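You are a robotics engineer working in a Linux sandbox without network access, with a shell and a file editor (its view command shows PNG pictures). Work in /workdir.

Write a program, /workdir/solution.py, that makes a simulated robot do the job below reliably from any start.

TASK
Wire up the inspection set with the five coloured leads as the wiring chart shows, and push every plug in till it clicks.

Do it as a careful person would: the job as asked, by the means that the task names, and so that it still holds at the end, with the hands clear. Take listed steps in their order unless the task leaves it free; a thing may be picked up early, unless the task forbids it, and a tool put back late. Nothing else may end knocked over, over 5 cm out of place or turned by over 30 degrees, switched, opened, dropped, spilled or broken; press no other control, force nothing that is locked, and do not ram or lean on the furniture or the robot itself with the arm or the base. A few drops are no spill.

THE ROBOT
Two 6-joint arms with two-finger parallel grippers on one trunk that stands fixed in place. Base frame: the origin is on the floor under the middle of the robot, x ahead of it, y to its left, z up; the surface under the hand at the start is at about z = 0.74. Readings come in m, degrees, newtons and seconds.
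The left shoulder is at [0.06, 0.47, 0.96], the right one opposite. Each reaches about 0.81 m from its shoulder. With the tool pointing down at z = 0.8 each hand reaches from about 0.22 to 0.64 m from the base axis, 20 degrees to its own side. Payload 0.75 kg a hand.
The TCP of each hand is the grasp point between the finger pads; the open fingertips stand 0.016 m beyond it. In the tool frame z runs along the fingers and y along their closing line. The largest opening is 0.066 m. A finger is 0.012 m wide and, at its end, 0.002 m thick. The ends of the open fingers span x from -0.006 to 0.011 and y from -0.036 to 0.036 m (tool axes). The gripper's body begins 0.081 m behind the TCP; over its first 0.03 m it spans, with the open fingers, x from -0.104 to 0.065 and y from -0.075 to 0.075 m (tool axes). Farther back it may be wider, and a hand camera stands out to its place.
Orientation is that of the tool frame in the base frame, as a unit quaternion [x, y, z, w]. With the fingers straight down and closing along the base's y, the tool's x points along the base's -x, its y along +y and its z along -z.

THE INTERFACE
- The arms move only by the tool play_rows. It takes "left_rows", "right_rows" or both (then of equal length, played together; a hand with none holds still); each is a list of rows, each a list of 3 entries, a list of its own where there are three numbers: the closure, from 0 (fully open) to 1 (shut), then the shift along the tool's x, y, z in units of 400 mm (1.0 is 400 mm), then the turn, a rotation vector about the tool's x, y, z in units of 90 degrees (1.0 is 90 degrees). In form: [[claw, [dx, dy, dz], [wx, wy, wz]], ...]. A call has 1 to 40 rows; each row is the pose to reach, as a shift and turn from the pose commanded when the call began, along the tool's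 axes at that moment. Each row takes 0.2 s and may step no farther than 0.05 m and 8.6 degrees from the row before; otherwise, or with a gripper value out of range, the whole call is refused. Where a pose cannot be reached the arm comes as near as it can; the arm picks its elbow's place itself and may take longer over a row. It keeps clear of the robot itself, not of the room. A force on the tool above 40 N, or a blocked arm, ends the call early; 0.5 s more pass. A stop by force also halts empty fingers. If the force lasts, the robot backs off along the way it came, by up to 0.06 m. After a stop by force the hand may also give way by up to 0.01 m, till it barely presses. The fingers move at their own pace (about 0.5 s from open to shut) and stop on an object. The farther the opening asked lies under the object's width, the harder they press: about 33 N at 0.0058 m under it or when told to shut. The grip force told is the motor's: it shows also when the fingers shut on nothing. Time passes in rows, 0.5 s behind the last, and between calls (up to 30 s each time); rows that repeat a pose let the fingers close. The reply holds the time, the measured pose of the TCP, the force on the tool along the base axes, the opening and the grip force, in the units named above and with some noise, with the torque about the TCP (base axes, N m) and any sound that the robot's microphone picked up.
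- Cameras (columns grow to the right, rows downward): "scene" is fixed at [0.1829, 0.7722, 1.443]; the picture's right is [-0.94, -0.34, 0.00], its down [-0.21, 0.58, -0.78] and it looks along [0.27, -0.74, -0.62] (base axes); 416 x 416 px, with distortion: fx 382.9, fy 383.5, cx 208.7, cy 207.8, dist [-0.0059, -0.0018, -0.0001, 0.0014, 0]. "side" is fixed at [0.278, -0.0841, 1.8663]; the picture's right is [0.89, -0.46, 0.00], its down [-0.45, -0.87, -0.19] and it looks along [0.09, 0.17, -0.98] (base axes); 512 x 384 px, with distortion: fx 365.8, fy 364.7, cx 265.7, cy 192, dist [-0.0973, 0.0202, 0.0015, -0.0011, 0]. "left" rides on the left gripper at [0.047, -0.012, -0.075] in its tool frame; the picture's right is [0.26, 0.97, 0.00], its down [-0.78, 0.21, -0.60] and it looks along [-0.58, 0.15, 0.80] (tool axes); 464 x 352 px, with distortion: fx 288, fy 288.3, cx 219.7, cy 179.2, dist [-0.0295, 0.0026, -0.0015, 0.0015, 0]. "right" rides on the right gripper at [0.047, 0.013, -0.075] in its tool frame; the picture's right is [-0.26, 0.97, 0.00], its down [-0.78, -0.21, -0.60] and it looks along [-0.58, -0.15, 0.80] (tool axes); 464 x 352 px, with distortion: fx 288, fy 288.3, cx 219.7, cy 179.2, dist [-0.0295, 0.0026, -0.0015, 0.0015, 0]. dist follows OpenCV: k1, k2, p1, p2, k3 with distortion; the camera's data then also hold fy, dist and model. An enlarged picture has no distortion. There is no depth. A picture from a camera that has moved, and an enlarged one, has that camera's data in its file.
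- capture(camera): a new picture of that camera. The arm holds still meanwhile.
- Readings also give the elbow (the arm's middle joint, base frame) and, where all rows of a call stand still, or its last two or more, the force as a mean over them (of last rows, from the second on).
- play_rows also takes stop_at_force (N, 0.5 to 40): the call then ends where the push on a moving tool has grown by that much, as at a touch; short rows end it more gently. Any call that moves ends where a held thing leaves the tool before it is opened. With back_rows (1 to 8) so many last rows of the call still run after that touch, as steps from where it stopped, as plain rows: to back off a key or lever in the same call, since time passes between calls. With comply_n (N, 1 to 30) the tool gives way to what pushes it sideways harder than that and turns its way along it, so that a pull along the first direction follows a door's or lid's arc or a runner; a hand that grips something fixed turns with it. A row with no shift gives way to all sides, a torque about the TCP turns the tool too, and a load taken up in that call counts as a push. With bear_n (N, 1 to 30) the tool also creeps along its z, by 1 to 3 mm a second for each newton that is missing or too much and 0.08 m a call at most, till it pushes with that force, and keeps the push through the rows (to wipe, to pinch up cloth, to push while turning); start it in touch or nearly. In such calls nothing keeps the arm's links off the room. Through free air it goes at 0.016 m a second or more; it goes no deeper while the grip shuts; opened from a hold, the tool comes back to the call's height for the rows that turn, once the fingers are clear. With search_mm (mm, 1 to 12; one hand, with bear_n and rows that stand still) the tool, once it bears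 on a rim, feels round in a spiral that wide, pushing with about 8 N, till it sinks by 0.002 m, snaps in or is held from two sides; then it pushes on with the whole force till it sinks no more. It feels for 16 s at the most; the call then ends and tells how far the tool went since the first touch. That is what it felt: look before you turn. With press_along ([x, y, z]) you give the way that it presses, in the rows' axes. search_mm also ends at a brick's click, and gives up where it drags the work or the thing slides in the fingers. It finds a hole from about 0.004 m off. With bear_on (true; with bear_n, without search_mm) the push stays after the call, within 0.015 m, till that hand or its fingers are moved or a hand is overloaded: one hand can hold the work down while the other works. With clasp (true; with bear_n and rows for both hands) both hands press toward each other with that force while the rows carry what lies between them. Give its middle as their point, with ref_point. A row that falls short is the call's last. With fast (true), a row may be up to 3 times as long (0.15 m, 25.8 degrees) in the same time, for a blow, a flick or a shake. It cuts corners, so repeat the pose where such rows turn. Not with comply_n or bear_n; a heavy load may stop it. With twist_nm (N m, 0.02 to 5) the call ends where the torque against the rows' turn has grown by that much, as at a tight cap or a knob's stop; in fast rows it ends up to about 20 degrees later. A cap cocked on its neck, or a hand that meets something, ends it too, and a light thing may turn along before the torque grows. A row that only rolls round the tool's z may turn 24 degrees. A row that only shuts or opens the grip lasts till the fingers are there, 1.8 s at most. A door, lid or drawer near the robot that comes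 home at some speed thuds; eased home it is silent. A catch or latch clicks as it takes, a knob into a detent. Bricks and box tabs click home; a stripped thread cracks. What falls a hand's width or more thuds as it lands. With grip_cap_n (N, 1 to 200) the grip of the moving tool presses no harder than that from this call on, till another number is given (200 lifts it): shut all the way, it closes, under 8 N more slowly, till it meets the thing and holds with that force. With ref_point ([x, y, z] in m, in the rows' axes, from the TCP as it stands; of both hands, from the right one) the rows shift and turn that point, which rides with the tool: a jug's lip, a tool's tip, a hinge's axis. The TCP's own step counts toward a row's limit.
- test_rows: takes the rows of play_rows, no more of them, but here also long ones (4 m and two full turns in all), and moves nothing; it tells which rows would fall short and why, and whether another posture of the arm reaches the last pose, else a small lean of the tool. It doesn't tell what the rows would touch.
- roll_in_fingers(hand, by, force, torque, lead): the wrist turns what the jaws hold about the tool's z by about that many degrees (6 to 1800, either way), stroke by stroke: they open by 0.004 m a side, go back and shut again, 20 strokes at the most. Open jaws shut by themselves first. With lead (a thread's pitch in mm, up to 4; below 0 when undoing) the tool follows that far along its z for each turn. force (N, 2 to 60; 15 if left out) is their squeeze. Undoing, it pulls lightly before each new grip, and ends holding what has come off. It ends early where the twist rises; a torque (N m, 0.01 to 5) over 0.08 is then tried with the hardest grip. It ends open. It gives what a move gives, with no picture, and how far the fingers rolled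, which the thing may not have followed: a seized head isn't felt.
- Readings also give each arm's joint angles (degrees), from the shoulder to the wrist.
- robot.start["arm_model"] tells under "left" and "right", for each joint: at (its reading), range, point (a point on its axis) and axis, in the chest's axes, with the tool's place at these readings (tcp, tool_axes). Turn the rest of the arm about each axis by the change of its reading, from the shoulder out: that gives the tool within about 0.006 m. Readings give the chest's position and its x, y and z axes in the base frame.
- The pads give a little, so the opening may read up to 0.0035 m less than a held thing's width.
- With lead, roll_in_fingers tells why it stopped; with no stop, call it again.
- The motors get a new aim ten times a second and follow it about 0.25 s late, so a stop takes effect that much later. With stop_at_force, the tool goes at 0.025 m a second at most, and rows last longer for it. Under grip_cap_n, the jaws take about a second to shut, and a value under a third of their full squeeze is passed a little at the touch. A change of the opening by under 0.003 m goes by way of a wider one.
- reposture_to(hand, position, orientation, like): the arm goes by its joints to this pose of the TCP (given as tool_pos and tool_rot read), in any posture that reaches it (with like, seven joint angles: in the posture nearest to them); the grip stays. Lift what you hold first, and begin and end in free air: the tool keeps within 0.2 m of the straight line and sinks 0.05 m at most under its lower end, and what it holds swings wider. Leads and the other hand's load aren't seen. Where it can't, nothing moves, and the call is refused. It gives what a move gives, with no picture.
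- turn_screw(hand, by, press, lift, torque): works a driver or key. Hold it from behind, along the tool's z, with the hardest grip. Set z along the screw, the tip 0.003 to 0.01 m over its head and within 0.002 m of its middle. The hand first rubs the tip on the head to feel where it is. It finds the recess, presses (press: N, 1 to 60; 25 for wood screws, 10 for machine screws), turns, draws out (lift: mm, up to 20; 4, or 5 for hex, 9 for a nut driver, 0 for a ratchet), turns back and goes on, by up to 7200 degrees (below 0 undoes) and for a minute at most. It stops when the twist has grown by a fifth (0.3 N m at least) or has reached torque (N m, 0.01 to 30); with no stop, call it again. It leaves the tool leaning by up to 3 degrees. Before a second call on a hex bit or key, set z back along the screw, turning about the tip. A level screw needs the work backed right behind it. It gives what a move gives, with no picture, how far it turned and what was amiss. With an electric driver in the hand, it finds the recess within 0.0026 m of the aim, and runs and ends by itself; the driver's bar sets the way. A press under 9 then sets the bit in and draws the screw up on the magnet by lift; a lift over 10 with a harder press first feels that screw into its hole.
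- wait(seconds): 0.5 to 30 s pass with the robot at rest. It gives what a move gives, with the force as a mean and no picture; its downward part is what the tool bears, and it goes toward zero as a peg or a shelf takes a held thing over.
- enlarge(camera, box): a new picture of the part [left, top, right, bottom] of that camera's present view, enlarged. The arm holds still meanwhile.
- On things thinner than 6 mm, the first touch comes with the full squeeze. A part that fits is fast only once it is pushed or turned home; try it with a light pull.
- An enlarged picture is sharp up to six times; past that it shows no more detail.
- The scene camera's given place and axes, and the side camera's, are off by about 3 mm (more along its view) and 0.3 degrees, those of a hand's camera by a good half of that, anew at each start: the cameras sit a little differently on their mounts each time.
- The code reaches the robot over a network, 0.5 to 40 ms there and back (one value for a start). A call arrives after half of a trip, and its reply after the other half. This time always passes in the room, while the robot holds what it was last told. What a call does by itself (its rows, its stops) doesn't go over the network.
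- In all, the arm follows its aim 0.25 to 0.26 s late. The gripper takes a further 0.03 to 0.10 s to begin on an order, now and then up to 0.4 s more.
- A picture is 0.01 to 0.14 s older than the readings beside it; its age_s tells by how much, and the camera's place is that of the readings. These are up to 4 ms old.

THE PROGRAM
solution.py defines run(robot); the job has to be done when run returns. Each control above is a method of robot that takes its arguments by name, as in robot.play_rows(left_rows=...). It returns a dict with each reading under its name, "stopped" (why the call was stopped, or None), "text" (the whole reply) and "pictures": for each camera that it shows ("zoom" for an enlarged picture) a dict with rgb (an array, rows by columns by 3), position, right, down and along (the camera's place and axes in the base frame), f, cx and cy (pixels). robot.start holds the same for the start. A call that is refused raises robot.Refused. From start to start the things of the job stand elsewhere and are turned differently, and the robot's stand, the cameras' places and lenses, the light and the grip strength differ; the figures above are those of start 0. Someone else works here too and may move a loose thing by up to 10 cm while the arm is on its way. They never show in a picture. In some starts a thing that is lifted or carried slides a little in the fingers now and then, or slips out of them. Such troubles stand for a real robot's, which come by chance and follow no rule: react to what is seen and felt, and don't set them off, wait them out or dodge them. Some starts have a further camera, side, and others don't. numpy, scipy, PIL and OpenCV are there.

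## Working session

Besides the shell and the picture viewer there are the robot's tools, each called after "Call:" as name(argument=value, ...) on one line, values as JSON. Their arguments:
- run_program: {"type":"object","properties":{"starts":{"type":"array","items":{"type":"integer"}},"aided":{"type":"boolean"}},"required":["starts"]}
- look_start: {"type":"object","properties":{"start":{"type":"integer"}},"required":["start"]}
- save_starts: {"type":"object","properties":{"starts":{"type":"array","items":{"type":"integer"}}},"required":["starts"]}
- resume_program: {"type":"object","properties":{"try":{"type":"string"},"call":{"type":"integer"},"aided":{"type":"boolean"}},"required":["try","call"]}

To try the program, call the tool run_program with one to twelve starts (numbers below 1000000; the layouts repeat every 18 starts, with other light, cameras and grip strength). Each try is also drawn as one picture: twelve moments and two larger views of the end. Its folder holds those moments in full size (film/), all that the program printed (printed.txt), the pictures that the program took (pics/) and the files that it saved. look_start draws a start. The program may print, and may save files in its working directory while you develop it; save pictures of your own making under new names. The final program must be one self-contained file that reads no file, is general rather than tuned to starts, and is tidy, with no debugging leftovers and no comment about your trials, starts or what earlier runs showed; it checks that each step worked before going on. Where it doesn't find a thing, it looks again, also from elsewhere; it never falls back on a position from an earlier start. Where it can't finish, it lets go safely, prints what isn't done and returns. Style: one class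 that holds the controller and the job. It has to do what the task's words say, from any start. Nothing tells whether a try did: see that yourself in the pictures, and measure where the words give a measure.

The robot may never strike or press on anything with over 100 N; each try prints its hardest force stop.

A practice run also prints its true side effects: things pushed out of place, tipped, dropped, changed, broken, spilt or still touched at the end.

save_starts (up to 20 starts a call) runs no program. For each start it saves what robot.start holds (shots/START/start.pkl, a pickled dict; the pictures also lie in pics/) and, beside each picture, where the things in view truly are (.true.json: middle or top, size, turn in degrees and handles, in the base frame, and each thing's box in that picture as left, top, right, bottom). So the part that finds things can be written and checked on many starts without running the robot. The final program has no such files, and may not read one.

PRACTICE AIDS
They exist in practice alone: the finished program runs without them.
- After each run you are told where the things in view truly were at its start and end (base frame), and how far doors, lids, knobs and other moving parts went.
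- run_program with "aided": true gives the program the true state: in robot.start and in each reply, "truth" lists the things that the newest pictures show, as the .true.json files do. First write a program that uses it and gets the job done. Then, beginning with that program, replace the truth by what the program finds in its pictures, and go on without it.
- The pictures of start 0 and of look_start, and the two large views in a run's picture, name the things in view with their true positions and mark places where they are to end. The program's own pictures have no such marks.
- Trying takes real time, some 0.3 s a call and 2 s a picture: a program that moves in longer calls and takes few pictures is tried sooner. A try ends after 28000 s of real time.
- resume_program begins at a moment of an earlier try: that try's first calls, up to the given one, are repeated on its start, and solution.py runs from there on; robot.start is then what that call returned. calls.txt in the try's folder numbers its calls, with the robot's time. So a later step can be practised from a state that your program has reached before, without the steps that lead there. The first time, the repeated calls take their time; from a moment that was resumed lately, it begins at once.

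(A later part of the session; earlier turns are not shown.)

```bash
cd /workdir && cat src/a_geom.py src/b_vision.py
```

```text
import cv2
import numpy as np
from functools import lru_cache
from itertools import product
from types import SimpleNamespace
from scipy.spatial.transform import Rotation

HANDS = ("left", "right")
TABLE_Z = 0.74
UP = np.array([0.0, 0.0, 1.0])
TRUNK = (0.36, 1.2, 0.88)
MOTORS = [0, 1, 3, 4, 5, 6]

# A motor rests short of its command by a bias, plus or minus a share for friction; both are learnt on the way.
LAG = np.radians([[0, 0.17], [-1.3, 1.1], [-0.3, 0.4], [0, 0.15], [0, 0.3], [0, 0.1]])
LAG_SPREAD = np.radians([[0.1, 0.05], [0.4, 0.2], [0.2, 0.1], [0.2, 0.03], [0.15, 0.05], [0.2, 0.03]])
LAG_NOISE = np.radians([0.08, 0.08, 0.15, 0.35, 0.2, 0.35])
LIMIT_MARGIN = np.radians([5, 2.5, 5, 5, 5, 5])
STIFFNESS = np.array([165, 200, 300, 50, 90, 50])


def unit(v):
    return v / np.maximum(np.linalg.norm(v, axis=-1, keepdims=True), 1e-12)


def turn(axis, angle):
    """Rotation matrix about the x (0), y (1) or z (2) axis."""
    c, s = np.cos(angle), np.sin(angle)
    i, j = (axis + 1) % 3, (axis + 2) % 3
    m = np.eye(3)
    m[i, i], m[i, j], m[j, i], m[j, j] = c, -s, s, c
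    return m


def pose(position=(0, 0, 0), axes=None):
    m = np.eye(4)
    m[:3, 3] = position
    if axes is not None:
        m[:3, :3] = axes
    return m


def inverse(m):
    return pose(-m[:3, :3].T @ m[:3, 3], m[:3, :3].T)


def nudge(six):
    """Pose made of a shift and a rotation vector."""
    return pose(six[:3], cv2.Rodrigues(np.array(six[3:], float))[0])


def rotation_vector(axes):
    return Rotation.from_matrix(axes).as_rotvec()


def apply(m, points):
    return np.asarray(points) @ m[:3, :3].T + m[:3, 3]


def shifted(m, offset):
    return pose(m[:3, 3] + offset, m[:3, :3])


def between(a, b, share):
    spin = rotation_vector(a[:3, :3].T @ b[:3, :3])
    return pose(a[:3, 3] + share * (b[:3, 3] - a[:3, 3]), a[:3, :3] @ cv2.Rodrigues(share * spin)[0])


def wrap(angle):
    return (angle + np.pi) % (2 * np.pi) - np.pi


def tool_pose(position, tilt, heading=0.0):
    """Fingers leaning forward from straight down by tilt, toward heading."""
    return pose(position, turn(2, heading) @ turn(1, np.pi - tilt))


def forward(arm, q):
    """Tool pose, Jacobian and joint places for motor angles q."""
    r1 = turn(2, arm.sense * q[0])
    r2 = r1 @ turn(1, q[1])
    r3 = r2 @ turn(1, q[2] - np.pi / 2)
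    r4 = r3 @ turn(0, arm.sense * q[3])
    r5 = r4 @ turn(1, q[4])
    elbow = arm.shoulder + r2 @ arm.upper
    wrist = elbow + r3[:, 0] * arm.fore
    tip = wrist + r5[:, 0] * arm.reach
    axes = np.array([arm.sense * UP, r1[:, 1], r1[:, 1], arm.sense * r3[:, 0], r4[:, 1], arm.sense * r5[:, 0]])
    places = np.array([arm.shoulder, arm.shoulder, elbow, wrist, wrist, wrist])
    jacobian = np.vstack([np.cross(axes, tip - places).T, axes.T])
    return pose(tip, r5 @ turn(0, arm.sense * q[5]) @ turn(1, np.pi / 2)), jacobian, places


def backward(arm, target):
    """Motor angles for a tool pose (elbow up, wrist bent down), or None when out of reach."""
    wrist = target[:3, 3] - target[:3, 2] * arm.reach - arm.shoulder
    upper, span = np.linalg.norm(arm.upper), np.linalg.norm(wrist)
    bend = (span ** 2 - upper ** 2 - arm.fore ** 2) / (2 * upper * arm.fore)
    if not -0.9 < bend < 0.985:
        return None
    bend = np.arccos(bend)
    crook = np.arctan2(arm.upper[0], arm.upper[2])
    azimuth = np.arctan2(wrist[1], wrist[0])
    q2 = np.arctan2(np.hypot(*wrist[:2]), wrist[2]) - np.arcsin(arm.fore * np.sin(bend) / span) - crook
    q3 = bend + crook
    m = (turn(2, azimuth) @ turn(1, q2 + q3 - np.pi / 2)).T @ target[:3, :3] @ turn(1, -np.pi / 2)
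    return np.array([arm.sense * azimuth, q2, q3, arm.sense * np.arctan2(m[1, 0], -m[2, 0]),
                     np.arccos(np.clip(m[0, 0], -1, 1)), arm.sense * np.arctan2(m[0, 1], m[0, 2])])


def describe_arm(model, chest):
    """Link lengths and joint ranges from the robot's own arm model."""
    points, axes = np.array(model["point"]), np.array(model["axis"])
    upper = points[3] - points[1]
    forearm = unit(points[5] - points[3])
    crook = np.radians(model["at"][3]) - np.arccos(unit(upper) @ forearm)
    return SimpleNamespace(
        shoulder=points[1] + chest, sense=np.sign(axes[0][2]),
        upper=np.linalg.norm(upper) * np.array([np.sin(crook), 0, np.cos(crook)]),
        fore=np.linalg.norm(points[5] - points[3]), reach=np.linalg.norm(model["tcp"] - points[5]),
        limits=np.radians(np.array(model["range"])[MOTORS]))


def claw_for(opening):
    return float(np.clip(1 - opening / 0.066, 0, 1))


# The inspection set from the robot's left to its right: width, height and depth of each housing, and
# each socket's place on the face (to the left of the middle) with the lead that the chart gives it.
DEVICES = (
    ("bar light", 0.068, 0.073, 0.16, ((0.0, "red"),)),
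    ("light driver", 0.118, 0.083, 0.10, ((0.03, "red"), (-0.03, "white"))),
    ("computer", 0.248, 0.088, 0.15, ((0.09, "white"), (0.03, "yellow"), (-0.03, "green"), (-0.09, "blue"))),
    ("part sensor", 0.048, 0.078, 0.06, ((0.0, "yellow"),)),
    ("area camera", 0.058, 0.078, 0.07, ((0.0, "green"),)),
    ("depth camera", 0.098, 0.078, 0.05, ((0.0, "blue"),)),
)
DEVICE_TOPS = (0, 0, 0, 0.005, 0.045, 0.003)
DEVICE_GAP = 0.042
DEVICE_FOOT = 0.001
PLATE_RIM = 0.002
SOCKET_HEIGHT = 0.039
LAMP_OFFSET = -0.0156
BEZELS = {"red": (0.0085,), "white": (0.0075,), "yellow": (0.0075,),
          "green": (0.0105, 0.0085), "blue": (0.0106, 0.0066)}
SOCKETS = [SimpleNamespace(device=i, name=device[0], offset=offset, colour=colour)
           for i, device in enumerate(DEVICES) for offset, colour in device[4]]

# Corners of a hull round one finger: tool x, distance outward from its pad, tool z.
FINGER = np.array([[0.009, 0, 0.017], [-0.002, 0, 0.017], [-0.019, 0, -0.062], [0.018, 0, -0.05],
                   [0.009, 0.003, 0.017], [0.015, 0.035, -0.022], [0.02, 0.09, -0.04], [-0.019, 0.09, -0.062]])

# The estimate: for each arm its joints' zero errors, sag, loose play and the camera's seat; then the row.
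ZERO, SAG, PLAY, SEAT = np.arange(6), np.arange(6, 12), np.arange(12, 18), np.arange(18, 24)
ARM_STATES = 24
ROW = 2 * ARM_STATES + np.arange(3 + len(DEVICES) - 1)
PLAY_SPREAD = np.radians([0.25, 0.2, 0.2, 0.3, 0.3, 0.3])
ARM_SPREAD = np.r_[np.radians([1.5, 1.5, 1.5, 2, 2, 2]), np.radians([0.001, 0.8, 0.8, 0.5, 0.8, 0.001]), PLAY_SPREAD,
                   [0.0012] * 3, np.radians([0.2] * 3)]
ROW_SPREAD = np.r_[0.03, 0.12, 0.05, [0.002] * (len(DEVICES) - 1)]


def project(view, points):
    """Pixels of points given in the camera's frame."""
    x, y = (points[:, :2] / np.maximum(points[:, 2:], 0.005)).T
    k1, k2, p1, p2, k3 = view.dist
    r = np.minimum(x * x + y * y, 2.0)
    s = 1 + r * (k1 + r * (k2 + r * k3))
    u = x * s + 2 * p1 * x * y + p2 * (r + 2 * x * x)
    v = y * s + 2 * p2 * x * y + p1 * (r + 2 * y * y)
    return np.c_[view.cx + view.fx * u, view.cy + view.fy * v]


def sample(image, pixels, method=cv2.INTER_LINEAR):
    if pixels.size == 0:
        return np.zeros(pixels.shape[:-1])
    lookup = np.clip(pixels, -9, 9999).astype(np.float32).reshape(len(pixels), -1, 2)
    return cv2.remap(image, lookup, None, method, borderMode=cv2.BORDER_REPLICATE).reshape(pixels.shape[:-1])


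def in_clear(view, pixels, clear=None):
    """Which pixels lie in the picture and aren't hidden by the fingers."""
    clear = view.clear if clear is None else clear
    inside = (pixels > 1).all(-1) & (pixels < np.array(clear.shape[::-1]) - 2).all(-1)
    return inside & (sample(clear, pixels, cv2.INTER_NEAREST) > 0)


def blank(mask, view, corners):
    """Zeroes the part of a mask that a convex body takes up, given its corners in the camera's frame."""
    if corners[:, 2].min() > 0.005:
        hull = np.clip(project(view, corners), -9e3, 9e3).round().astype(np.int32)
        cv2.fillConvexPoly(mask, cv2.convexHull(hull), 0)


def resample(view, camera, origin, across, down, shape):
    """The picture laid flat on a plane, and where it is seen. across and down are one cell's steps."""
    rows, columns = np.mgrid[:shape[0], :shape[1]]
    points = apply(inverse(camera), origin + columns.reshape(-1, 1) * across + rows.reshape(-1, 1) * down)
    pixels = project(view, points).reshape(*shape, 2)
    seen = in_clear(view, pixels) & (points[:, 2] > 0.02).reshape(shape)
    lookup = np.clip(pixels, -9, 9999).astype(np.float32)
    return cv2.remap(view.rgb, lookup, None, cv2.INTER_LINEAR, borderMode=cv2.BORDER_REPLICATE), seen


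def peaks(score, radius, floor, most):
    """Rows and columns of the highest local maxima."""
    top = cv2.dilate(score, np.ones((2 * radius + 1,) * 2, np.uint8))
    found = np.argwhere((score >= top) & (score > floor))
    kept = []
    for spot in found[np.argsort(-score[tuple(found.T)])][:20 * most]:
        if all(np.abs(spot - other).max() > radius for other in kept):
            kept.append(spot)
    return kept[:most]


def best_step(strength, steps, reach):
    """Offset and height of the peak in each row of strength, preferring those near zero."""
    rows = np.arange(len(strength))
    last = len(steps) - 2
    j = np.argmax(strength * np.exp(-0.5 * (steps / reach[:, None]) ** 2), 1).clip(1, last)
    for _ in range(3):
        j = (j + (strength[rows, j + 1] > strength[rows, j]) - (strength[rows, j - 1] > strength[rows, j])).clip(1, last)
    a, b, c = strength[rows, j - 1], strength[rows, j], strength[rows, j + 1]
    return steps[j] + (steps[1] - steps[0]) * np.clip(0.5 * (a - c) / (a - 2 * b + c - 1e-9), -0.5, 0.5), b


def picture_normals(view, points, tangents, outward):
    """Pixels of edge points (camera frame), the edge's unit normal there, and pixels per mm across it."""
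    pixels = project(view, points)
    along = project(view, points + 0.001 * tangents) - pixels
    normals = unit(np.c_[along[:, 1], -along[:, 0]])
    scale = ((project(view, points + 0.001 * outward) - pixels) * normals).sum(1)
    return pixels, normals * np.sign(scale)[:, None], np.abs(scale)


def face_outline():
    """Light-to-dark edges of the plates: device, socket (or -1), place and normal as (left, up)."""
    edges = []
    for i, (_, width, height, _, _) in enumerate(DEVICES):
        half, top = width / 2 - PLATE_RIM, height - PLATE_RIM
        for u in np.linspace(0.004 - half, half - 0.004, int(width / 0.005)):
            edges += [(i, -1, u, top, 0, 1), (i, -1, u, PLATE_RIM, 0, -1)]
        for v in np.linspace(0.007, top - 0.005, 13):
            edges += [(i, -1, half, v, 1, 0), (i, -1, -half, v, -1, 0)]
    for k, socket in enumerate(SOCKETS):
        bezel = BEZELS[socket.colour]
        ring = [(np.cos(t), np.sin(t)) for t in np.arange(24) * np.pi / 12]
        if len(bezel) == 1:
            rim = [(bezel[0] * c, bezel[0] * s, -c, -s) for c, s in ring]
        else:
            rim = [edge for t in np.linspace(-0.8, 0.8, 6) for s in (1, -1)
                   for edge in ((t * bezel[0], s * bezel[1], 0, -s), (s * bezel[0], t * bezel[1], -s, 0))]
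        edges += [(socket.device, k, socket.offset + u, SOCKET_HEIGHT + v, a, b) for u, v, a, b in rim]
    edges = np.array(edges)
    flat = np.zeros((len(edges), 1))
    return SimpleNamespace(device=edges[:, 0].astype(int), socket=edges[:, 1].astype(int),
                           place=np.hstack([flat, edges[:, 2:4]]), normal=np.hstack([flat, edges[:, 4:6]]))


def device_frames(state):
    """Pose of each device: origin at the foot of its face, x into it, y to the left."""
    x, y, heading = state[ROW[:3]]
    widths = np.array([device[1] for device in DEVICES])
    places = widths / 2 - np.cumsum(widths + np.r_[0, state[ROW[3:]]])
    row = pose([x, y, TABLE_Z + DEVICE_FOOT], turn(2, heading))
    return np.array([row @ pose([0, place, 0]) for place in places - places[2]])


def socket_frames(state):
    frames = device_frames(state)
    return np.array([frames[s.device] @ pose([0, s.offset, SOCKET_HEIGHT]) for s in SOCKETS])


def on_devices(state, devices, points):
    frames = device_frames(state)[devices]
    return np.einsum("nij,nj->ni", frames[:, :3, :3], points) + frames[:, :3, 3]


def joint_errors(arm, q, state):
    """How far each joint truly stands from its motor's reading."""
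    tool, jacobian, places = forward(arm, q)
    masses = ((places[2], 0.9, 2), (places[3], 0.8, 3), (0.5 * (places[3] + tool[:3, 3]), 1.0, 6))
    load = np.zeros(6)
    for place, mass, carriers in masses:
        load[:carriers] += mass * (np.cross(place - places, -UP) * jacobian[3:].T).sum(1)[:carriers]
    own = state[arm.states]
    return own[ZERO] + own[PLAY] + own[SAG] * load / [1, 0.7, 0.4, 0.05, 0.05, 1]


def true_tool(arm, q, state):
    return forward(arm, q + joint_errors(arm, q, state))[0]


def slopes(function, values, which):
    """Value of a function and its derivatives by some of its arguments."""
    base = function(values)
    columns = []
    for i in which:
        moved = values.copy()
        moved[i] += 1e-5
        columns.append((function(moved) - base) / 1e-5)
    return base, np.stack(columns, -1)


def robust_update(misfit, start, prior, cov, which, noise, rounds=3):
    """Gauss-Newton steps on a Gaussian prior and misfits with outliers; gives values and covariance."""
    values = start.copy()
    for _ in range(rounds):
        error, part = slopes(misfit, values, which)
        jacobian = np.zeros((len(error), len(values)))
        jacobian[:, which] = part
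        step = np.zeros(len(values))
        for lenience in (9, 4, 1, 1):
            weight = 1 / (noise ** 2 + (error + jacobian @ step) ** 2 / (2 * lenience))
            gain = np.linalg.inv(np.eye(len(values)) + cov @ (jacobian.T * weight) @ jacobian)
            step = gain @ (prior - values - cov @ (jacobian.T @ (weight * error)))
        values = values + step
    after = gain @ cov
    return values, (after + after.T) / 2
```

```bash
cd /workdir && cat src/b_wplug.py src/c_est.py
```

```text
# Plugs: width and height of the body and length of the metal tip. A plug's frame lies in the middle of its
# body, with x toward the tip and z up.
PLUGS = {"red": (0.014, 0.014, 0.010), "white": (0.013, 0.013, 0.014), "yellow": (0.013, 0.013, 0.014),
         "green": (0.016, 0.015, 0.013), "blue": (0.017, 0.012, 0.009)}
HALF_BODY = 0.016
ROUNDING = 0.003
SLEEVE = 0.010
LEAD_LENGTH = 0.35
TAUT = 0.87 * LEAD_LENGTH
LEAD_THICKNESS = 0.0045
HANGING = 0.044
MOST_SETBACKS = 9
HOME_GAP = 0.0023
CARRY_Z = 0.815
HOVER = (0.012, 0, -0.07)
BEFORE_SOCKET = (-0.03, 0, 0.035)
HEADINGS = np.radians(np.arange(0, 360, 10))


def plug_parts(colour):
    """Corners of a plug's body, of its sleeve and of the start of its lead."""
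    inner = np.array([HALF_BODY, PLUGS[colour][0] / 2, PLUGS[colour][1] / 2]) - ROUNDING
    ball = unit(np.array([v for v in np.ndindex(3, 3, 3) if any(v)], float))
    body = np.vstack([(inner + ROUNDING * ball) * (2 * np.array(v) - 1) for v in np.ndindex(2, 2, 2)])
    angles = np.arange(20) * np.pi / 10

    def ring(x, radius):
        return np.c_[np.full(20, x), radius * np.cos(angles), radius * np.sin(angles)]

    end = -HALF_BODY - SLEEVE
    return (body, np.vstack([ring(-HALF_BODY, 0.0045), ring(end, 0.003)]),
            np.vstack([ring(end, 0.003), ring(end - 0.012, 0.005)]))


PARTS = {colour: plug_parts(colour) for colour in PLUGS}


def tint(rgb, colour):
    """How strongly each pixel shows a lead's colour."""
    r, g, b = np.moveaxis(rgb.astype(np.float32), -1, 0)
    if colour == "white":
        return np.minimum(np.minimum(r, g), b)
    return np.maximum({"red": r - np.maximum(g, b) - np.maximum(g - b, 0),
                       "yellow": np.minimum(r, g) - b - np.abs(r - g) / 2,
                       "green": g - np.maximum(r, b),
                       "blue": b - np.maximum(r, g) - np.maximum(r - g, 0)}[colour], 0)


def silhouette(view, plug, colour):
    """Points on the outline of a plug posed in the camera's frame, their pixels and normals, and pixels per mm."""
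    parts = PARTS[colour]
    corners = [project(view, apply(plug, part)).astype(np.float32) for part in parts]
    orders = [cv2.convexHull(pixels, returnPoints=False).ravel() for pixels in corners]
    per_mm = 0.001 * view.fx / max(plug[2, 3], 0.02)
    places, normals = [], []
    for i, count in enumerate((70, 30)):
        loop = np.r_[orders[i], orders[i][0]]
        sides = np.diff(corners[i][loop], axis=0)
        along = np.r_[0, np.cumsum(np.linalg.norm(sides, axis=1))]
        stations = np.linspace(0, along[-1], count, endpoint=False)
        points = np.stack([np.interp(stations, along, column) for column in parts[i][loop].T], 1)
        pixels = project(view, apply(plug, points))
        outside = np.ones(count, bool)
        for j in {0, 1, 2} - {i}:
            hull = corners[j][orders[j]]
            edges = unit(np.roll(hull, -1, 0) - hull)
            offsets = pixels[:, None] - hull
            outside &= (offsets[..., 0] * edges[:, 1] - offsets[..., 1] * edges[:, 0]).max(1) > 0.4 * per_mm
        side = unit(sides[np.minimum(np.searchsorted(along, stations, "right"), len(sides)) - 1])
        places.append(points[outside])
        normals.append(np.c_[side[:, 1], -side[:, 0]][outside])
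    places = np.vstack(places)
    return places, project(view, apply(plug, places)), np.vstack(normals), per_mm


def contrast(inner, outer, colour):
    """From -1 to 1: how much two samples of tint look like the two sides of a plug's outline."""
    if colour == "white":
        step = (inner - outer) / (0.1 * inner + 8)
        return np.tanh(np.maximum(step, -0.3 * step))
    return np.tanh((inner - 1.6 * outer) / 30)


def likeliest_plugs(view, image, colour, turned, shifts):
    """Tries each of some plug poses at each of some shifts, all in the camera's frame; best first."""
    results = []
    for plug in turned:
        places, _, normals, per_mm = silhouette(view, plug, colour)
        pixels = project(view, (apply(plug, places) + shifts[:, None]).reshape(-1, 3)).reshape(len(shifts), -1, 2)
        gap = normals * max(0.8 * per_mm, 1.2)
        likeness = contrast(sample(image, pixels - gap), sample(image, pixels + gap), colour)
        scores = np.where(in_clear(view, pixels - gap, view.open), likeness, 0.15).mean(1)
        results.append((scores.max(), shifted(plug, shifts[scores.argmax()])))
    return [plug for _, plug in sorted(results, key=lambda result: -result[0])]


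def plug_edges(view, image, colour, plug, reach_mm):
    """A plug's outline points, where the picture has their edge, its normal, and which are seen and found."""
    places, pixels, normals, per_mm = silhouette(view, plug, colour)
    reach = max(reach_mm * per_mm, 1.0)
    steps = 0.5 * np.arange(-int(4 * reach) - 10, int(4 * reach) + 11)
    profile = sample(image, pixels[:, None] + normals[:, None] * steps[:, None])
    drop = profile[:, 5:-7] - profile[:, 7:-5]
    if colour == "white":
        strength = np.maximum(drop, -0.4 * drop)
    else:
        strength = drop * np.clip(contrast(profile[:, :-12], profile[:, 12:], colour), 0.03, 1)
    offset, height = best_step(strength, steps[6:-6], np.full(len(pixels), reach))
    seen = in_clear(view, pixels - 2 * normals, view.open) & in_clear(view, pixels, np.ones_like(view.open))
    found = seen & (height > 2.5) & (np.abs(offset) < 1.6 * reach)
    return places, pixels + normals * offset[:, None], normals, seen, found


def fit_plug(view, image, colour, start, prior, spread):
    """Fits a plug's pose in the camera's frame; also tells what share of its outline is seen, and matches."""
    relative = inverse(prior) @ start
    change = np.r_[relative[:3, 3], rotation_vector(relative[:3, :3])]
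    noise = 0.4 + view.fx / 2500
    for reach in (1.5, 1.0, 0.6, 0.4):
        places, pixels, normals, seen, found = plug_edges(view, image, colour, prior @ nudge(change), reach)
        if found.sum() < 12:
            return SimpleNamespace(pose=start, seen=seen.mean(), match=0.0)

        def misfit(six):
            return ((project(view, apply(prior @ nudge(six), places[found])) - pixels[found]) * normals[found]).sum(1)

        change, _ = robust_update(misfit, change, np.zeros(6), np.diag(np.square(spread)), range(6), noise, rounds=1)
    return SimpleNamespace(pose=prior @ nudge(change), seen=seen.mean(),
                           match=(np.abs(misfit(change)) < noise).sum() / max(seen.sum(), 40))


def shows_colour(view, plug, colour):
    """Whether the top of a plug, posed in the camera's frame, has its colour in the picture."""
    top = grid(np.linspace(-0.012, 0.012, 9), [-0.003, 0, 0.003], [PLUGS[colour][1] / 2])
    pixels = project(view, apply(plug, top))
    rgb = np.stack([sample(np.ascontiguousarray(view.rgb[..., i]), pixels) for i in range(3)], 1).astype(np.float32)
    if colour == "white":
        return np.mean(rgb.min(1) > np.maximum(0.75 * rgb.max(1), 70)) > 0.5
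    return np.mean(tint(rgb, colour) > 0.17 * rgb.max(1) + 5) > 0.4


def grid(*axes):
    return np.stack(np.meshgrid(*axes, indexing="ij"), -1).reshape(-1, len(axes))


def apart(a, b):
    return np.linalg.norm(a[:2, 3] - b[:2, 3])


def heading_of(frame):
    return np.arctan2(frame[1, 0], frame[0, 0])


def level(plug, colour):
    return pose([*plug[:2, 3], TABLE_Z + PLUGS[colour][1] / 2], turn(2, heading_of(plug)))


def hand_points(opening):
    """Points on the fingers, on the gripper's body and on the wrist, in the tool frame."""
    across, out, z = grid([0, 0.5, 1], [0, 0.5, 1], np.linspace(0.016, -0.05, 9)).T
    back = (0.016 - z) / 0.066
    finger = np.c_[-0.005 - 0.019 * back + across * (0.014 + 0.03 * back), opening / 2 + out * (0.003 + 0.04 * back), z]
    body = grid(np.linspace(-0.104, 0.065, 9), np.linspace(-0.075, 0.075, 7), [-0.081, -0.11])
    wrist = grid([-0.035, 0.035], [-0.035, 0.035], np.arange(-0.23, -0.11, 0.02))
    return np.vstack([finger, finger * [1, -1, 1], body, wrist])


def hold_pose(thickness, tilt, gap=0.0022):
    """The tool's pose in the frame of a lying thing, with the fingertips that far over the table.

    Upright fingers grip farther back, to stay off the face that the plug goes into.
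    """
    tool = tool_pose([0, 0, 0], tilt)
    tips = [np.interp(tilt, np.radians([10, 25]), [-0.005, 0.002]), 0, gap + 0.0045 * abs(np.sin(tilt)) - thickness / 2]
    return shifted(tool, tips - apply(tool, [0.0035, 0, 0.016]))


def finger_room(frame, hold, opening):
    """Points in and between the fingers of a hold, up to the height at which leads may hang."""
    points = apply(frame @ hold, grid(np.arange(-0.005, 0.0126, 0.0025), np.linspace(-1, 1, 13) * (opening / 2 + 0.003),
                                      np.arange(-0.04, 0.02, 0.0025)))
    return points[(points[:, 2] > TABLE_Z + 0.001) & (points[:, 2] < TABLE_Z + HANGING)]


def head_room(plug, colour):
    """Points over a lying plug, up to the height at which leads may hang."""
    width, height, tip = PLUGS[colour]
    return apply(plug, grid(np.arange(-HALF_BODY, HALF_BODY + tip, 0.0025), np.linspace(-0.5, 0.5, 5) * width,
                            np.arange(height / 2, HANGING - height / 2, 0.0025)))


def lead_curve(a, b):
    """The likely course over the table of a lead between two plugs, these included."""
    ends = [apply(plug, [-HALF_BODY - SLEEVE, 0, 0])[:2] for plug in (a, b)]
    t = np.linspace(0, 1, 50)[:, None]
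    for bow in np.arange(0.02, 0.3, 0.01):
        handles = ends[0] - bow * a[:2, 0], ends[1] - bow * b[:2, 0]
        curve = (1 - t) ** 3 * ends[0] + 3 * t * (1 - t) * ((1 - t) * handles[0] + t * handles[1]) + t ** 3 * ends[1]
        if np.linalg.norm(np.diff(curve, axis=0), axis=1).sum() > LEAD_LENGTH:
            break
    body = np.c_[np.linspace(HALF_BODY, -HALF_BODY, 5), np.zeros((5, 2))]
    return np.vstack([apply(a, body)[:, :2], curve, apply(b, body[::-1])[:, :2]])


def chance_covered(plug, curve):
    """How likely a lead that is expected along a curve comes to lie over a plug or close beside it."""
    along = np.r_[0, np.cumsum(np.linalg.norm(np.diff(curve, axis=0), axis=1))]
    doubt = 0.004 + 0.16 * np.minimum(along, along[-1] - along)
    axis = apply(plug, grid([-0.02, -0.005, 0.01, 0.025], [0], [0]))[:, None, :2]
    beyond = np.maximum(np.linalg.norm(curve - axis, axis=2).min(0) - 0.02, 0)
    return (np.exp(-0.5 * (beyond / doubt) ** 2) * np.minimum(0.018 / doubt, 1)).max()


def sprung(plug, mate):
    """How a plug comes to lie as its springy lead turns it about half of the way against the table's friction."""
    way = plug[:2, 3] - lead_curve(plug, mate)[30]
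    return plug @ pose(axes=turn(2, 0.6 * wrap(np.arctan2(way[1], way[0]) - heading_of(plug))))


def towed(plug, by):
    """Where a loose plug ends up when its lead's other end is taken to a place."""
    way = np.r_[by[:2, 3] - plug[:2, 3], 0]
    return shifted(plug, unit(way) * max(np.linalg.norm(way) - 0.75 * LEAD_LENGTH, 0))


def span(a, b):
    """The distance that a lead has to bridge between two plugs."""
    return np.linalg.norm(apply(a, [-HALF_BODY - SLEEVE, 0, 0]) - apply(b, [-HALF_BODY - SLEEVE, 0, 0]))


class Wiring:
    def __init__(self, robot):
        self.robot = robot
        start = robot.start
        self.arms = {}
        for i, hand in enumerate(HANDS):
            arm = describe_arm(start["arm_model"][hand], np.array(start["chest position"]))
            arm.hand, arm.states = hand, i * ARM_STATES + np.arange(ARM_STATES)
            self.arms[hand] = arm
        self.clicks = self.pops = 0
        self.read(start)
        for hand, arm in self.arms.items():
            arm.mount = inverse(forward(arm, arm.q)[0]) @ self.camera_as_read(start["pictures"][hand])
            arm.seen_at, arm.claw, arm.held = arm.q, 0.0, None
            arm.command, arm.aim, arm.adrift = arm.q, forward(arm, arm.q)[0], True
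            arm.lag, arm.lag_cov = LAG.copy(), np.array([np.diag(spread ** 2) for spread in LAG_SPREAD])
        self.state = np.zeros(ROW[-1] + 1)
        self.state[ROW[0]], self.state[ROW[3:]] = 0.55, DEVICE_GAP
        self.cov = np.diag(np.r_[ARM_SPREAD, ARM_SPREAD, ROW_SPREAD] ** 2)
        self.outline = face_outline()
        self.seated, self.working = set(), None
        self.loose = {colour: [] for colour in PLUGS}
        self.last_seen, self.searches = {}, dict.fromkeys(PLUGS, 0)
        self.setbacks, self.drags = np.zeros((2, len(SOCKETS)))
        self.rests = []

    def read(self, reply):
        """Takes the motors' angles from a reply, sharpened by the tool pose that it gives."""
        self.reply = reply
        heard = str(reply.get("heard"))
        self.clicks += "snap" in heard or "click" in heard
        self.pops += "pop" in heard
        for hand, arm in self.arms.items():
            q = np.radians(np.array(reply[hand + "_joint angles"])[MOTORS])
            tool, jacobian, _ = forward(arm, q)
            spin = rotation_vector(Rotation.from_quat(reply[hand + "_tool_rot"]).as_matrix() @ tool[:3, :3].T)
            weights = np.array([10, 10, 10, 1, 1, 1])
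            scaled = jacobian * weights[:, None]
            error = weights * np.r_[reply[hand + "_tool_pos"] - tool[:3, 3], spin]
            arm.q = q + np.linalg.solve(scaled.T @ scaled + 2 * np.eye(6), scaled.T @ error)
            arm.width = reply[hand + "_width"]

    # ---------------------------------------------------------------- pictures

    @staticmethod
    def camera_as_read(picture):
        u, _, vt = np.linalg.svd(np.array([picture["right"], picture["down"], picture["along"]]).T)
        return pose(picture["position"], u @ vt)

    def make_view(self, arm, picture):
        view = SimpleNamespace(arm=arm, q=arm.q, rgb=np.ascontiguousarray(picture["rgb"]), fx=picture["f"],
                               fy=picture.get("fy", picture["f"]), cx=picture["cx"], cy=picture["cy"],
                               dist=picture.get("dist", np.zeros(5)))
        view.from_tool = inverse(forward(arm, arm.q)[0]) @ self.camera_as_read(picture)
        view.grey = cv2.GaussianBlur(view.rgb.min(2).astype(np.float32), (0, 0), 0.7)
        view.clear = np.ones(view.grey.shape, np.uint8)
        to_camera = inverse(self.seat(arm))
        for side in (1, -1):
            hull = project(view, apply(to_camera, (FINGER + [0, arm.width / 2, 0]) * [1, side, 1]))
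            cv2.fillConvexPoly(view.clear, cv2.convexHull(np.clip(hull, -9e3, 9e3).round().astype(np.int32)), 0)
        view.open = view.clear.copy()
        if arm.held:
            plug = inverse(view.from_tool) @ arm.mount @ arm.held.pose
            blank(view.clear, view, apply(plug, np.vstack(PARTS[arm.held.colour])))
        for k in self.seated:
            plug = inverse(self.camera(view)) @ self.home(k)
            blank(view.clear, view, apply(plug, np.vstack(PARTS[SOCKETS[k].colour])))
        margin = int(round(view.fx / 100))
        view.clear = cv2.erode(view.clear, np.ones((2 * margin + 1,) * 2, np.uint8))
        return view

    def home(self, k):
        """The pose of a plug that is fully in a socket."""
        return socket_frames(self.state)[k] @ pose([-HALF_BODY, 0, 0])

    def seat(self, arm):
        """The hand camera's pose in the tool frame."""
        return arm.mount @ nudge(self.state[arm.states[SEAT]])

    def camera(self, view, state=None):
        state = self.state if state is None else state
        return true_tool(view.arm, view.q, state) @ view.from_tool @ nudge(state[view.arm.states[SEAT]])

    def loosen(self, arm):
        """The joints' play is forgotten as the arm moves on."""
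        keep = np.exp(-np.abs(arm.q - arm.seen_at).max() / 0.15 - 0.02)
        play = arm.states[PLAY]
        self.state[play] *= keep
        self.cov[play] *= keep
        self.cov[:, play] *= keep
        self.cov[play, play] += (1 - keep ** 2) * PLAY_SPREAD ** 2
        self.cov[ROW[3:], ROW[3:]] += 0.0001 ** 2
        arm.seen_at = arm.q

    def doubt(self, arm):
        """Widens the estimate after a miss, so that new pictures can correct it."""
        self.cov[ROW[3:], ROW[3:]] += 0.004 ** 2
        self.cov[arm.states[PLAY], arm.states[PLAY]] += (2 * PLAY_SPREAD) ** 2

    def socket_pixels(self, view, state):
        return project(view, apply(inverse(self.camera(view, state)), socket_frames(state)[:, :3, 3]))

    def socket_spots(self, view):
        """Places on the row's plane where a dark patch lies within a light ring."""
        frame = device_frames(self.state)[2]
        camera = self.camera(view)
        cell = 0.001
        middle = apply(inverse(frame), camera[:3, 3])[1]
        origin = apply(frame, [0, middle + 0.45, SOCKET_HEIGHT + 0.08])
        across, down = -cell * frame[:3, 1], -cell * UP
        flat, seen = resample(view, camera, origin, across, down, (160, 900))
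        light = np.log(flat.min(2).astype(np.float32) + 15)
        core = cv2.dilate(cv2.blur(light, (5, 5)), np.ones((3, 5), np.uint8))
        around = cv2.blur(light, (3, 3))
        ring = [(int(round(13 * np.sin(t))), int(round(15 * np.cos(t)))) for t in (np.arange(12) + 0.5) * np.pi / 6]
        rings = np.sort([np.roll(around, shift, (0, 1)) for shift in ring], 0)
        score = (rings[1] - core) * cv2.erode(seen.astype(np.uint8), np.ones((17, 21), np.uint8))
        spots = []
        for row, column in peaks(score, 10, 0.25, 12):
            patch = light[max(row - 13, 0):row + 14, max(column - 14, 0):column + 15]
            weight = np.clip(rings[1, row, column] - 0.15 - patch, 0, 0.3) + 1e-9
            rows, columns = np.mgrid[:patch.shape[0], :patch.shape[1]]
            row, column = (max(row - 13, 0) + np.average(rows, weights=weight),
                           max(column - 14, 0) + np.average(columns, weights=weight))
            spots.append(origin + column * across + row * down)
        return np.array(spots).reshape(-1, 3)

    def match_spots(self, view, spots, start):
        """Pairs spots with sockets in the most likely way; gives its score and the estimate it leads to."""
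        which = np.r_[view.arm.states, ROW]
        expected, jacobian = slopes(lambda s: self.socket_pixels(view, s), start, which)
        empty = [k for k in range(len(SOCKETS)) if k not in self.seated]
        best = (0.0, start)
        for seed in [(k, j) for k in empty for j in range(len(spots))]:
            step, cov = (self.state - start)[which], self.cov[np.ix_(which, which)]
            pairs = np.zeros((len(SOCKETS), len(spots)), bool)
            pairs[seed] = True
            free = np.zeros_like(pairs)
            free[empty] = True
            score = 0.0
            while pairs.any():
                spread = jacobian @ cov @ jacobian.transpose(0, 2, 1) + np.eye(2) * (view.fx / 200) ** 2
                misses = spots[None] - (expected + jacobian @ step)[:, None]
                cost = np.where(pairs, np.einsum("kji,kil,kjl->kj", misses, np.linalg.inv(spread), misses), np.inf)
                k, j = np.unravel_index(np.argmin(cost), cost.shape)
                if cost[k, j] > 14 or np.abs(spots[j] - expected[k]).max() > 0.3 * view.fx:
                    break
                gain = cov @ jacobian[k].T @ np.linalg.inv(spread[k])
                step, cov = step + gain @ misses[k, j], cov - gain @ jacobian[k] @ cov
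                score += 1 - cost[k, j] / 16
                free[k], free[:, j] = False, False
                pairs = free
            if score > best[0]:
                best = (score, start.copy())
                best[1][which] += step
        return best

    def plate_edges(self, view, state, reach_mm):
        """Which outline points are in sight, and of those found: index, pixel and normal."""
        outline = self.outline
        to_camera = inverse(self.camera(view, state))
        points = apply(to_camera, on_devices(state, outline.device, outline.place))
        outward = apply(to_camera, on_devices(state, outline.device, outline.place + outline.normal)) - points
        tangents = np.cross(outward, to_camera[:3, :3] @ device_frames(state)[2][:3, 0])
        pixels, normals, scale = picture_normals(view, points, tangents, outward)
        sight = (points[:, 2] > 0.03) & (scale > 0.4) & ~np.isin(outline.socket, list(self.seated))
        index = np.flatnonzero(sight & in_clear(view, pixels + 2 * normals) & in_clear(view, pixels - 3 * normals))
        if len(index) < 8:
            return 0, index[:0], pixels[:0], normals[:0]
        pixels, normals = pixels[index], normals[index]
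        steps = np.arange(-16, 16.1, 0.5)
        profile = sample(view.grey, pixels[:, None] + normals[:, None] * steps[:, None])
        reach = np.clip(scale[index] * reach_mm, 1.2, 9)
        offset, strength = best_step(profile[:, :-2] - profile[:, 2:], steps[1:-1], reach)
        found = pixels + normals * offset[:, None]
        light = sample(view.grey, found - 2 * normals)
        level = np.percentile(light, 70)
        good = (strength > 0.05 * level) & (light > 0.62 * level) & (np.abs(offset) < 1.6 * reach)
        good &= in_clear(view, found)
        return len(index), index[good], found[good], normals[good]

    def fit_plates(self, view, state, reaches=(3, 2, 1.2, 0.8)):
        """Fits the plates' edges from a first guess; gives a score, the estimate and its covariance."""
        which = np.r_[view.arm.states, ROW]
        noise = 0.5 + view.fx / 800
        for reach in reaches:
            sought, index, found, normals = self.plate_edges(view, state, reach)
            if len(index) < 10:
                return -np.inf, None, None
            devices, places = self.outline.device[index], self.outline.place[index]

            def misfit(s):
                points = apply(inverse(self.camera(view, s)), on_devices(s, devices, places))
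                return ((project(view, points) - found) * normals).sum(1)

            state, cov = robust_update(misfit, state, self.state, self.cov, which, noise, rounds=1)
        hits = (np.abs(misfit(state)) < noise).sum()
        return hits - 0.5 * sought, state, cov

    def study_plates(self, view):
        """Corrects the estimate of the arm and of the row by the face plates in a picture."""
        self.loosen(view.arm)
        places = self.socket_spots(view)
        spots = project(view, apply(inverse(self.camera(view)), places))
        starts = [self.state]
        if self.cov[ROW[1], ROW[1]] > 0.03 ** 2:
            shifts = (places[:, 1, None] - socket_frames(self.state)[:, 1, 3]).ravel()
            starts = [self.state + shift * (np.arange(len(self.state)) == ROW[1])
                      for shift in np.unique(np.round(shifts[np.abs(shifts) < 0.35] / 0.04)) * 0.04]
        matches = sorted((self.match_spots(view, spots, start) for start in starts), key=lambda match: -match[0])
        guesses = []
        for _, guess in matches:
            if len(guesses) < 4 and all(abs(guess[ROW[1]] - other[ROW[1]]) > 0.02 for other in guesses):
                guesses.append(guess)
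        fits = [self.fit_plates(view, guess) for guess in guesses]
        score, state, cov = max(fits, key=lambda fit: fit[0], default=(-np.inf, None, None))
        view.score = score
        if score < 5:
            return False
        self.state, self.cov = state, cov
        return True
```

```bash
cd /workdir && cat src/c_find.py src/d_move.py
```

```text
    def tinted(self, view, colour):
        return cv2.GaussianBlur(tint(view.rgb, colour), (0, 0), 0.6 if view.fx < 400 else 1.0)

    def plug_spots(self, view, colour):
        """Places on the table where a patch of a lead's colour is thicker than the lead."""
        camera, row = self.camera(view), device_frames(self.state)[2]
        cell = 0.0015
        origin = apply(row, [-0.394, apply(inverse(row), camera[:3, 3])[1] - 0.36, 0])
        origin[2] = TABLE_Z + PLUGS[colour][1] / 2
        across, down = cell * row[:3, 1], cell * row[:3, 0]
        flat, seen = resample(view, camera, origin, across, down, (262, 480))
        shown = cv2.GaussianBlur(tint(flat, colour), (0, 0), 0.7) * seen

        def opened(size):
            return cv2.morphologyEx(shown, cv2.MORPH_OPEN, cv2.getStructuringElement(cv2.MORPH_ELLIPSE, (size, size)))

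        score = cv2.GaussianBlur(opened(7) - opened(25), (0, 0), 5)
        return [origin + column * across + line * down for line, column in peaks(score, 10, 3, 5)]

    def lying_plug(self, view, image, colour, place, headings, reach):
        """The best fit of a plug that lies on the table near a place."""
        camera = self.camera(view)
        to_camera = inverse(camera)
        steps = np.arange(-reach, reach + 1e-4, 0.0012)
        place = [place[0], place[1], TABLE_Z + PLUGS[colour][1] / 2]
        turned = [to_camera @ pose(place, turn(2, heading)) for heading in headings]
        starts = likeliest_plugs(view, image, colour, turned, grid(steps, steps, [0]) @ camera[:3, :3])
        fits = [fit_plug(view, image, colour, start, start, [0.005, 0.005, 0.001, 0.02, 0.02, 0.15])
                for start in starts[:3]]
        best = max(fits, key=lambda fit: fit.match)
        if 0.35 < best.match < 0.7:
            for start in [best.pose @ pose([0, 0, 0.0015], turn(0, roll)) for roll in (-0.3, 0.3)]:
                rolled = fit_plug(view, image, colour, start, start, [0.005, 0.005, 0.001, 0.15, 0.04, 0.15])
                best = rolled if rolled.match > best.match + 0.15 else best
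        if not shows_colour(view, best.pose, colour):
            best.match = 0.0
        best.pose = camera @ best.pose
        return best

    def find_plugs(self, view, colour, known):
        """Fits at all the places in a picture where a plug shows or was last seen; best first."""
        image, spots = self.tinted(view, colour), self.plug_spots(view, colour)
        spots += [plug[:3, 3] for plug in known if in_clear(view, self.pixels(view, [plug[:3, 3]]), view.open)[0]
                  and all(np.linalg.norm(plug[:3, 3] - spot) > 0.006 for spot in spots)]
        fits = [self.lying_plug(view, image, colour, spot, HEADINGS, 0.0096) for spot in spots]
        return sorted((fit for fit in fits if fit.seen > 0.6), key=lambda fit: -fit.match)

    def missing(self, colour):
        """How many plugs of a lead are neither in a socket nor known to lie somewhere."""
        return len(self.open_sockets(colour)) - len(self.loose[colour])

    def open_sockets(self, colour):
        return [k for k, socket in enumerate(SOCKETS) if socket.colour == colour and k not in self.seated]

    def note_plugs(self, arm):
        """Takes a picture of the table and brings the list of loose plugs up to date by it."""
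        view = self.look(arm)
        self.study_plates(view)
        view.plugs = {}
        for colour, known in self.loose.items():
            wanted = len(self.open_sockets(colour))
            found = []
            for fit in self.find_plugs(view, colour, known) if wanted else []:
                if len(found) == wanted or fit.match < 0.4 or any(apart(fit.pose, plug) < 0.012 for plug in found):
                    continue
                if fit.match < 0.85:
                    close = self.look_closely(arm, view, fit.pose[:3, 3], 4)
                    fit = self.lying_plug(close, self.tinted(close, colour), colour, fit.pose[:3, 3], HEADINGS, 0.006)
                if fit.match > 0.6 and fit.seen > 0.6:
                    found.append(level(fit.pose, colour))
            corners = grid([-0.03, 0.03], [-0.015, 0.015], [0])
            unseen = [plug for plug in known if all(apart(plug, other) > 0.025 for other in found)
                      and not in_clear(view, self.pixels(view, apply(plug, corners)), view.open).all()]
            self.loose[colour], view.plugs[colour] = (found + unseen)[:wanted], found
        return view

    def pixels(self, view, points):
        return project(view, apply(inverse(self.camera(view)), points))

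    def off_devices(self, view):
        """The part of a picture that neither the fingers nor the devices take up."""
        free = view.open.copy()
        for frame, (_, width, height, depth, _) in zip(device_frames(self.state), DEVICES):
            corners = apply(frame, grid([-0.002, depth], [-width / 2 - 0.002, width / 2 + 0.002], [0, height]))
            blank(free, view, apply(inverse(self.camera(view)), corners))
        return free

    def lead_pixels(self, view, colour, near):
        """Where a picture shows a lead of a colour, at the scale of the things near a place."""
        shown = self.tinted(view, colour)
        if colour != "white":
            return shown > 14 + 0.12 * view.rgb.max(2)
        size = int(0.009 * view.fx / np.linalg.norm(self.camera(view)[:3, 3] - near)) * 2 + 3
        ground = cv2.medianBlur(shown.astype(np.uint8), min(3 * size, 151)).astype(np.float32)
        raised = cv2.morphologyEx(shown, cv2.MORPH_TOPHAT, np.ones((size, size), np.uint8))
        return (raised > 0.12 * ground) & (shown > np.minimum(1.12 * ground, 250))

    def leads_near(self, views, colour, plug):
        """A count of the points that all pictures show on some lead, other than a given plug and its own stretch."""
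        stretch = [apply(plug, [-HALF_BODY, 0, 0])] + [frame[:3, 3] for frame in self.trace_lead(views[0], colour, plug)]
        body = apply(plug, np.vstack([part * [1, 1.5, 1.5] for part in PARTS[colour]] + [PARTS[colour][0] + [0.016, 0, 0]]))
        cube = grid(*[[-0.0045, 0.0045]] * 3)
        own = [body] + [np.vstack([a + cube, b + cube]) for a, b in zip(stretch, stretch[1:])]
        masks = []
        for view in views:
            mask = self.lead_pixels(view, colour, plug[:3, 3]).astype(np.uint8)
            for corners in own:
                blank(mask, view, apply(inverse(self.camera(view)), corners))
            for other in set(PLUGS) - {colour}:
                if other != "white" or self.may_pass(other, plug):
                    mask |= self.lead_pixels(view, other, plug[:3, 3])
            masks.append((view, cv2.dilate(mask, np.ones((3, 3), np.uint8)), self.off_devices(view)))

        def count(points):
            seen, free = np.zeros(len(points), bool), np.zeros(len(points), bool)
            for view, mask, sight in masks:
                pixels = self.pixels(view, points)
                here = in_clear(view, pixels, sight)
                seen |= here
                free |= here & ~in_clear(view, pixels, mask)
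            taken = seen & ~free
            for k in self.seated:
                local = apply(inverse(self.home(k)), points)
                taken |= (local[:, 0] > -0.045) & (np.abs(local[:, 1:]).max(1) < 0.009)
            return int(taken.sum())

        return count

    def trace_lead(self, view, colour, plug):
        """Frames along the lead behind a lying plug, each with x toward the plug."""
        shown = cv2.GaussianBlur(self.lead_pixels(view, colour, plug[:3, 3]).astype(np.float32), (0, 0), 1.0)
        frame = pose([*apply(plug, [-HALF_BODY - SLEEVE, 0, 0])[:2], TABLE_Z + LEAD_THICKNESS / 2], plug[:3, :3])
        ahead, frames = grid(-np.arange(0.004, 0.0181, 0.002), [0], [0]), []
        while len(frames) < 11:
            turns = [frame @ pose(axes=turn(2, angle)) for angle in np.radians(np.arange(-36, 37, 4))]
            scores = np.array([sample(shown, self.pixels(view, apply(option, ahead))).mean() for option in turns])
            frame = turns[scores.argmax()] @ pose([-0.01, 0, 0])
            if scores.max() < 0.35 or not in_clear(view, self.pixels(view, [frame[:3, 3]]), view.open)[0]:
                break
            frames.append(frame)
        return frames

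    def look(self, arm):
        return self.make_view(arm, self.robot.capture(camera=arm.hand)["pictures"][arm.hand])

    def look_closely(self, arm, view, point, zoom):
        """An enlarged picture round a point, given the plain picture from the same place."""
        size = np.array(view.grey.shape[::-1])
        half = size / (2 * zoom)
        middle = np.clip(project(view, apply(inverse(self.camera(view)), [point]))[0], half, size - half)
        box = [int(round(v)) for v in np.r_[middle - half, middle + half]]
        return self.make_view(arm, self.robot.enlarge(camera=arm.hand, box=box)["pictures"]["zoom"])

    # ---------------------------------------------------------------- motion

    def tool(self, arm):
        return true_tool(arm, arm.q, self.state)

    def motor_angles(self, arm, target):
        q = backward(arm, target)
        return None if q is None else q - joint_errors(arm, q, self.state)

    def anchor(self, arm):
        """Pins the commanded pose, which rows are counted from, to where the hand now is."""
        command = arm.q + arm.lag[:, 0]
        aim = forward(arm, command)[0]
        try:
            self.read(self.robot.reposture_to(hand=arm.hand, position=aim[:3, 3].tolist(),
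                                              orientation=Rotation.from_matrix(aim[:3, :3]).as_quat().tolist(),
                                              like=list(self.reply[arm.hand + "_joint angles"])))
        except self.robot.Refused:
            return
        arm.aim, arm.command, arm.adrift = aim, command, False

    def send(self, arm, commands, **options):
        """Plays a list of motor commands as rows."""
        aims = [arm.aim]
        for command in commands:
            last, aim = aims[-1], forward(arm, command)[0]
            spin = rotation_vector(last[:3, :3].T @ aim[:3, :3])
            count = int(max(np.linalg.norm(aim[:3, 3] - last[:3, 3]) / 0.045, np.linalg.norm(spin) / 0.14)) + 1
            aims += [between(last, aim, (k + 1) / count) for k in range(count)]
        for first in range(1, len(aims), 40):
            steps = [inverse(arm.aim) @ aim for aim in aims[first:first + 40]]
            rows = [[arm.claw, (step[:3, 3] / 0.4).tolist(), (rotation_vector(step[:3, :3]) * 2 / np.pi).tolist()]
                    for step in steps]
            self.read(self.robot.play_rows(**{arm.hand + "_rows": rows}, **options))
            arm.aim, arm.command = aims[first:first + 40][-1], commands[-1]
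            if self.reply["stopped"]:
                arm.aim, arm.command, arm.adrift = forward(arm, arm.q)[0], arm.q, True
                return False
        return True

    def follow(self, arm, path, push=None, **options):
        """Takes the motors through a list of angles, leading each by its lag and by what a push needs."""
        start = last = arm.q
        lead = np.clip(arm.command - start, arm.lag[:, 0] - arm.lag[:, 1], arm.lag[:, 0] + arm.lag[:, 1])
        flex = 0 if push is None else forward(arm, start)[1][:3].T @ push / STIFFNESS
        way, run, commands = np.zeros(6), np.zeros(6), []
        for q in path:
            moving = np.abs(q - last) > 2e-4
            sign = np.where(moving, np.sign(q - last), way)
            run = np.abs(q - last) + run * (sign == way)
            way = sign
            lead = np.where(moving, arm.lag[:, 0] + way * arm.lag[:, 1], lead)
            commands += [q + lead + flex] if commands else [last + lead + flex, q + lead + flex]
            last = q
        if not self.send(arm, commands + commands[-1:], **options):
            return False
        if push is None and np.linalg.norm(forward(arm, arm.q)[0][:3, 3] - forward(arm, last)[0][:3, 3]) > 0.014:
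            arm.adrift = True
        elif push is None:
            self.learn_lag(arm, way, run + (arm.q - last) * way, np.abs(arm.q - start).max())
        return True

    @staticmethod
    def learn_lag(arm, way, gone, travel):
        """Updates each motor's lag from where it came to rest after its last stretch."""
        for i in np.flatnonzero(way):
            arm.lag_cov[i] += np.diag(LAG_SPREAD[i] ** 2 * [1, 0.3]) * (min(travel, 0.5) + 0.03)
            row = np.array([1, way[i]])
            surprise = arm.command[i] - arm.q[i] - row @ arm.lag[i]
            if gone[i] > 0.001 or surprise * way[i] > 0:
                gain = arm.lag_cov[i] @ row / (row @ arm.lag_cov[i] @ row + LAG_NOISE[i] ** 2)
                arm.lag[i] += gain * surprise
                arm.lag_cov[i] -= np.outer(gain, row @ arm.lag_cov[i])
        arm.lag[:, 1] = np.clip(arm.lag[:, 1], 0.4 * LAG[:, 1], 2 * LAG[:, 1])

    def move(self, arm, target, step=0.03, **options):
        """Moves the tool along a line, or by its joints where the line is out of reach, easing in at the end."""
        if arm.adrift:
            self.anchor(arm)
        start, goal = self.tool(arm), self.motor_angles(arm, target)
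        if goal is None:
            return False
        spin = rotation_vector(start[:3, :3].T @ target[:3, :3])
        length = max(np.linalg.norm(target[:3, 3] - start[:3, 3]), 0.3 * np.linalg.norm(spin),
                     0.15 * np.abs(goal - arm.q).max(), 1e-6)
        remaining = [0.0]
        while remaining[-1] + min(step, 0.001 + 0.7 * remaining[-1]) < length:
            remaining.append(remaining[-1] + min(step, 0.001 + 0.7 * remaining[-1]))
        shares = 1 - np.array(remaining[::-1]) / length
        path = [self.motor_angles(arm, between(start, target, share)) for share in shares]
        if any(q is None for q in path) or np.abs(np.diff([arm.q] + path, axis=0)).max() > 0.35:
            path = [arm.q + share * (goal - arm.q) for share in shares]
        return self.follow(arm, path, **options)

    def rise(self, arm, height, **options):
        """Lifts the tool to a height, drawing it back from the devices."""
        here, row = self.tool(arm), device_frames(self.state)[2]
        back = max(apply(inverse(row), here[:3, 3])[0] + 0.05, 0)
        if here[2, 3] > height - 0.005:
            return True
        for extra in (0, 0.02, 0.05):
            target = shifted(here, [-back - extra, 0, height - here[2, 3]])
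            if backward(arm, target) is not None:
                return self.move(arm, target, **options)
        return False

    def travel(self, arm, target):
        """Takes the empty hand to a pose by way of free air."""
        if self.working and self.working is not arm:
            self.park(self.working)
        self.working = arm
        self.rise(arm, 0.85)
        above = shifted(target, [0, 0, 0.85 - target[2, 3]])
        if target[2, 3] < 0.84 and backward(arm, above) is not None:
            self.move(arm, above)
        return self.move(arm, target)

    def park(self, arm):
        self.working = None
        self.rise(arm, 0.88)
        arm.claw = 0.0
        self.travel(arm, tool_pose([0.32, 0.38 * np.sign(arm.shoulder[1]), 0.98], 0.1))
        self.working = None

    def grip(self, arm, opening):
        """Opens or shuts the fingers with the hand at rest."""
        arm.claw = claw_for(opening)
        return self.send(arm, [arm.command] * 4)
```

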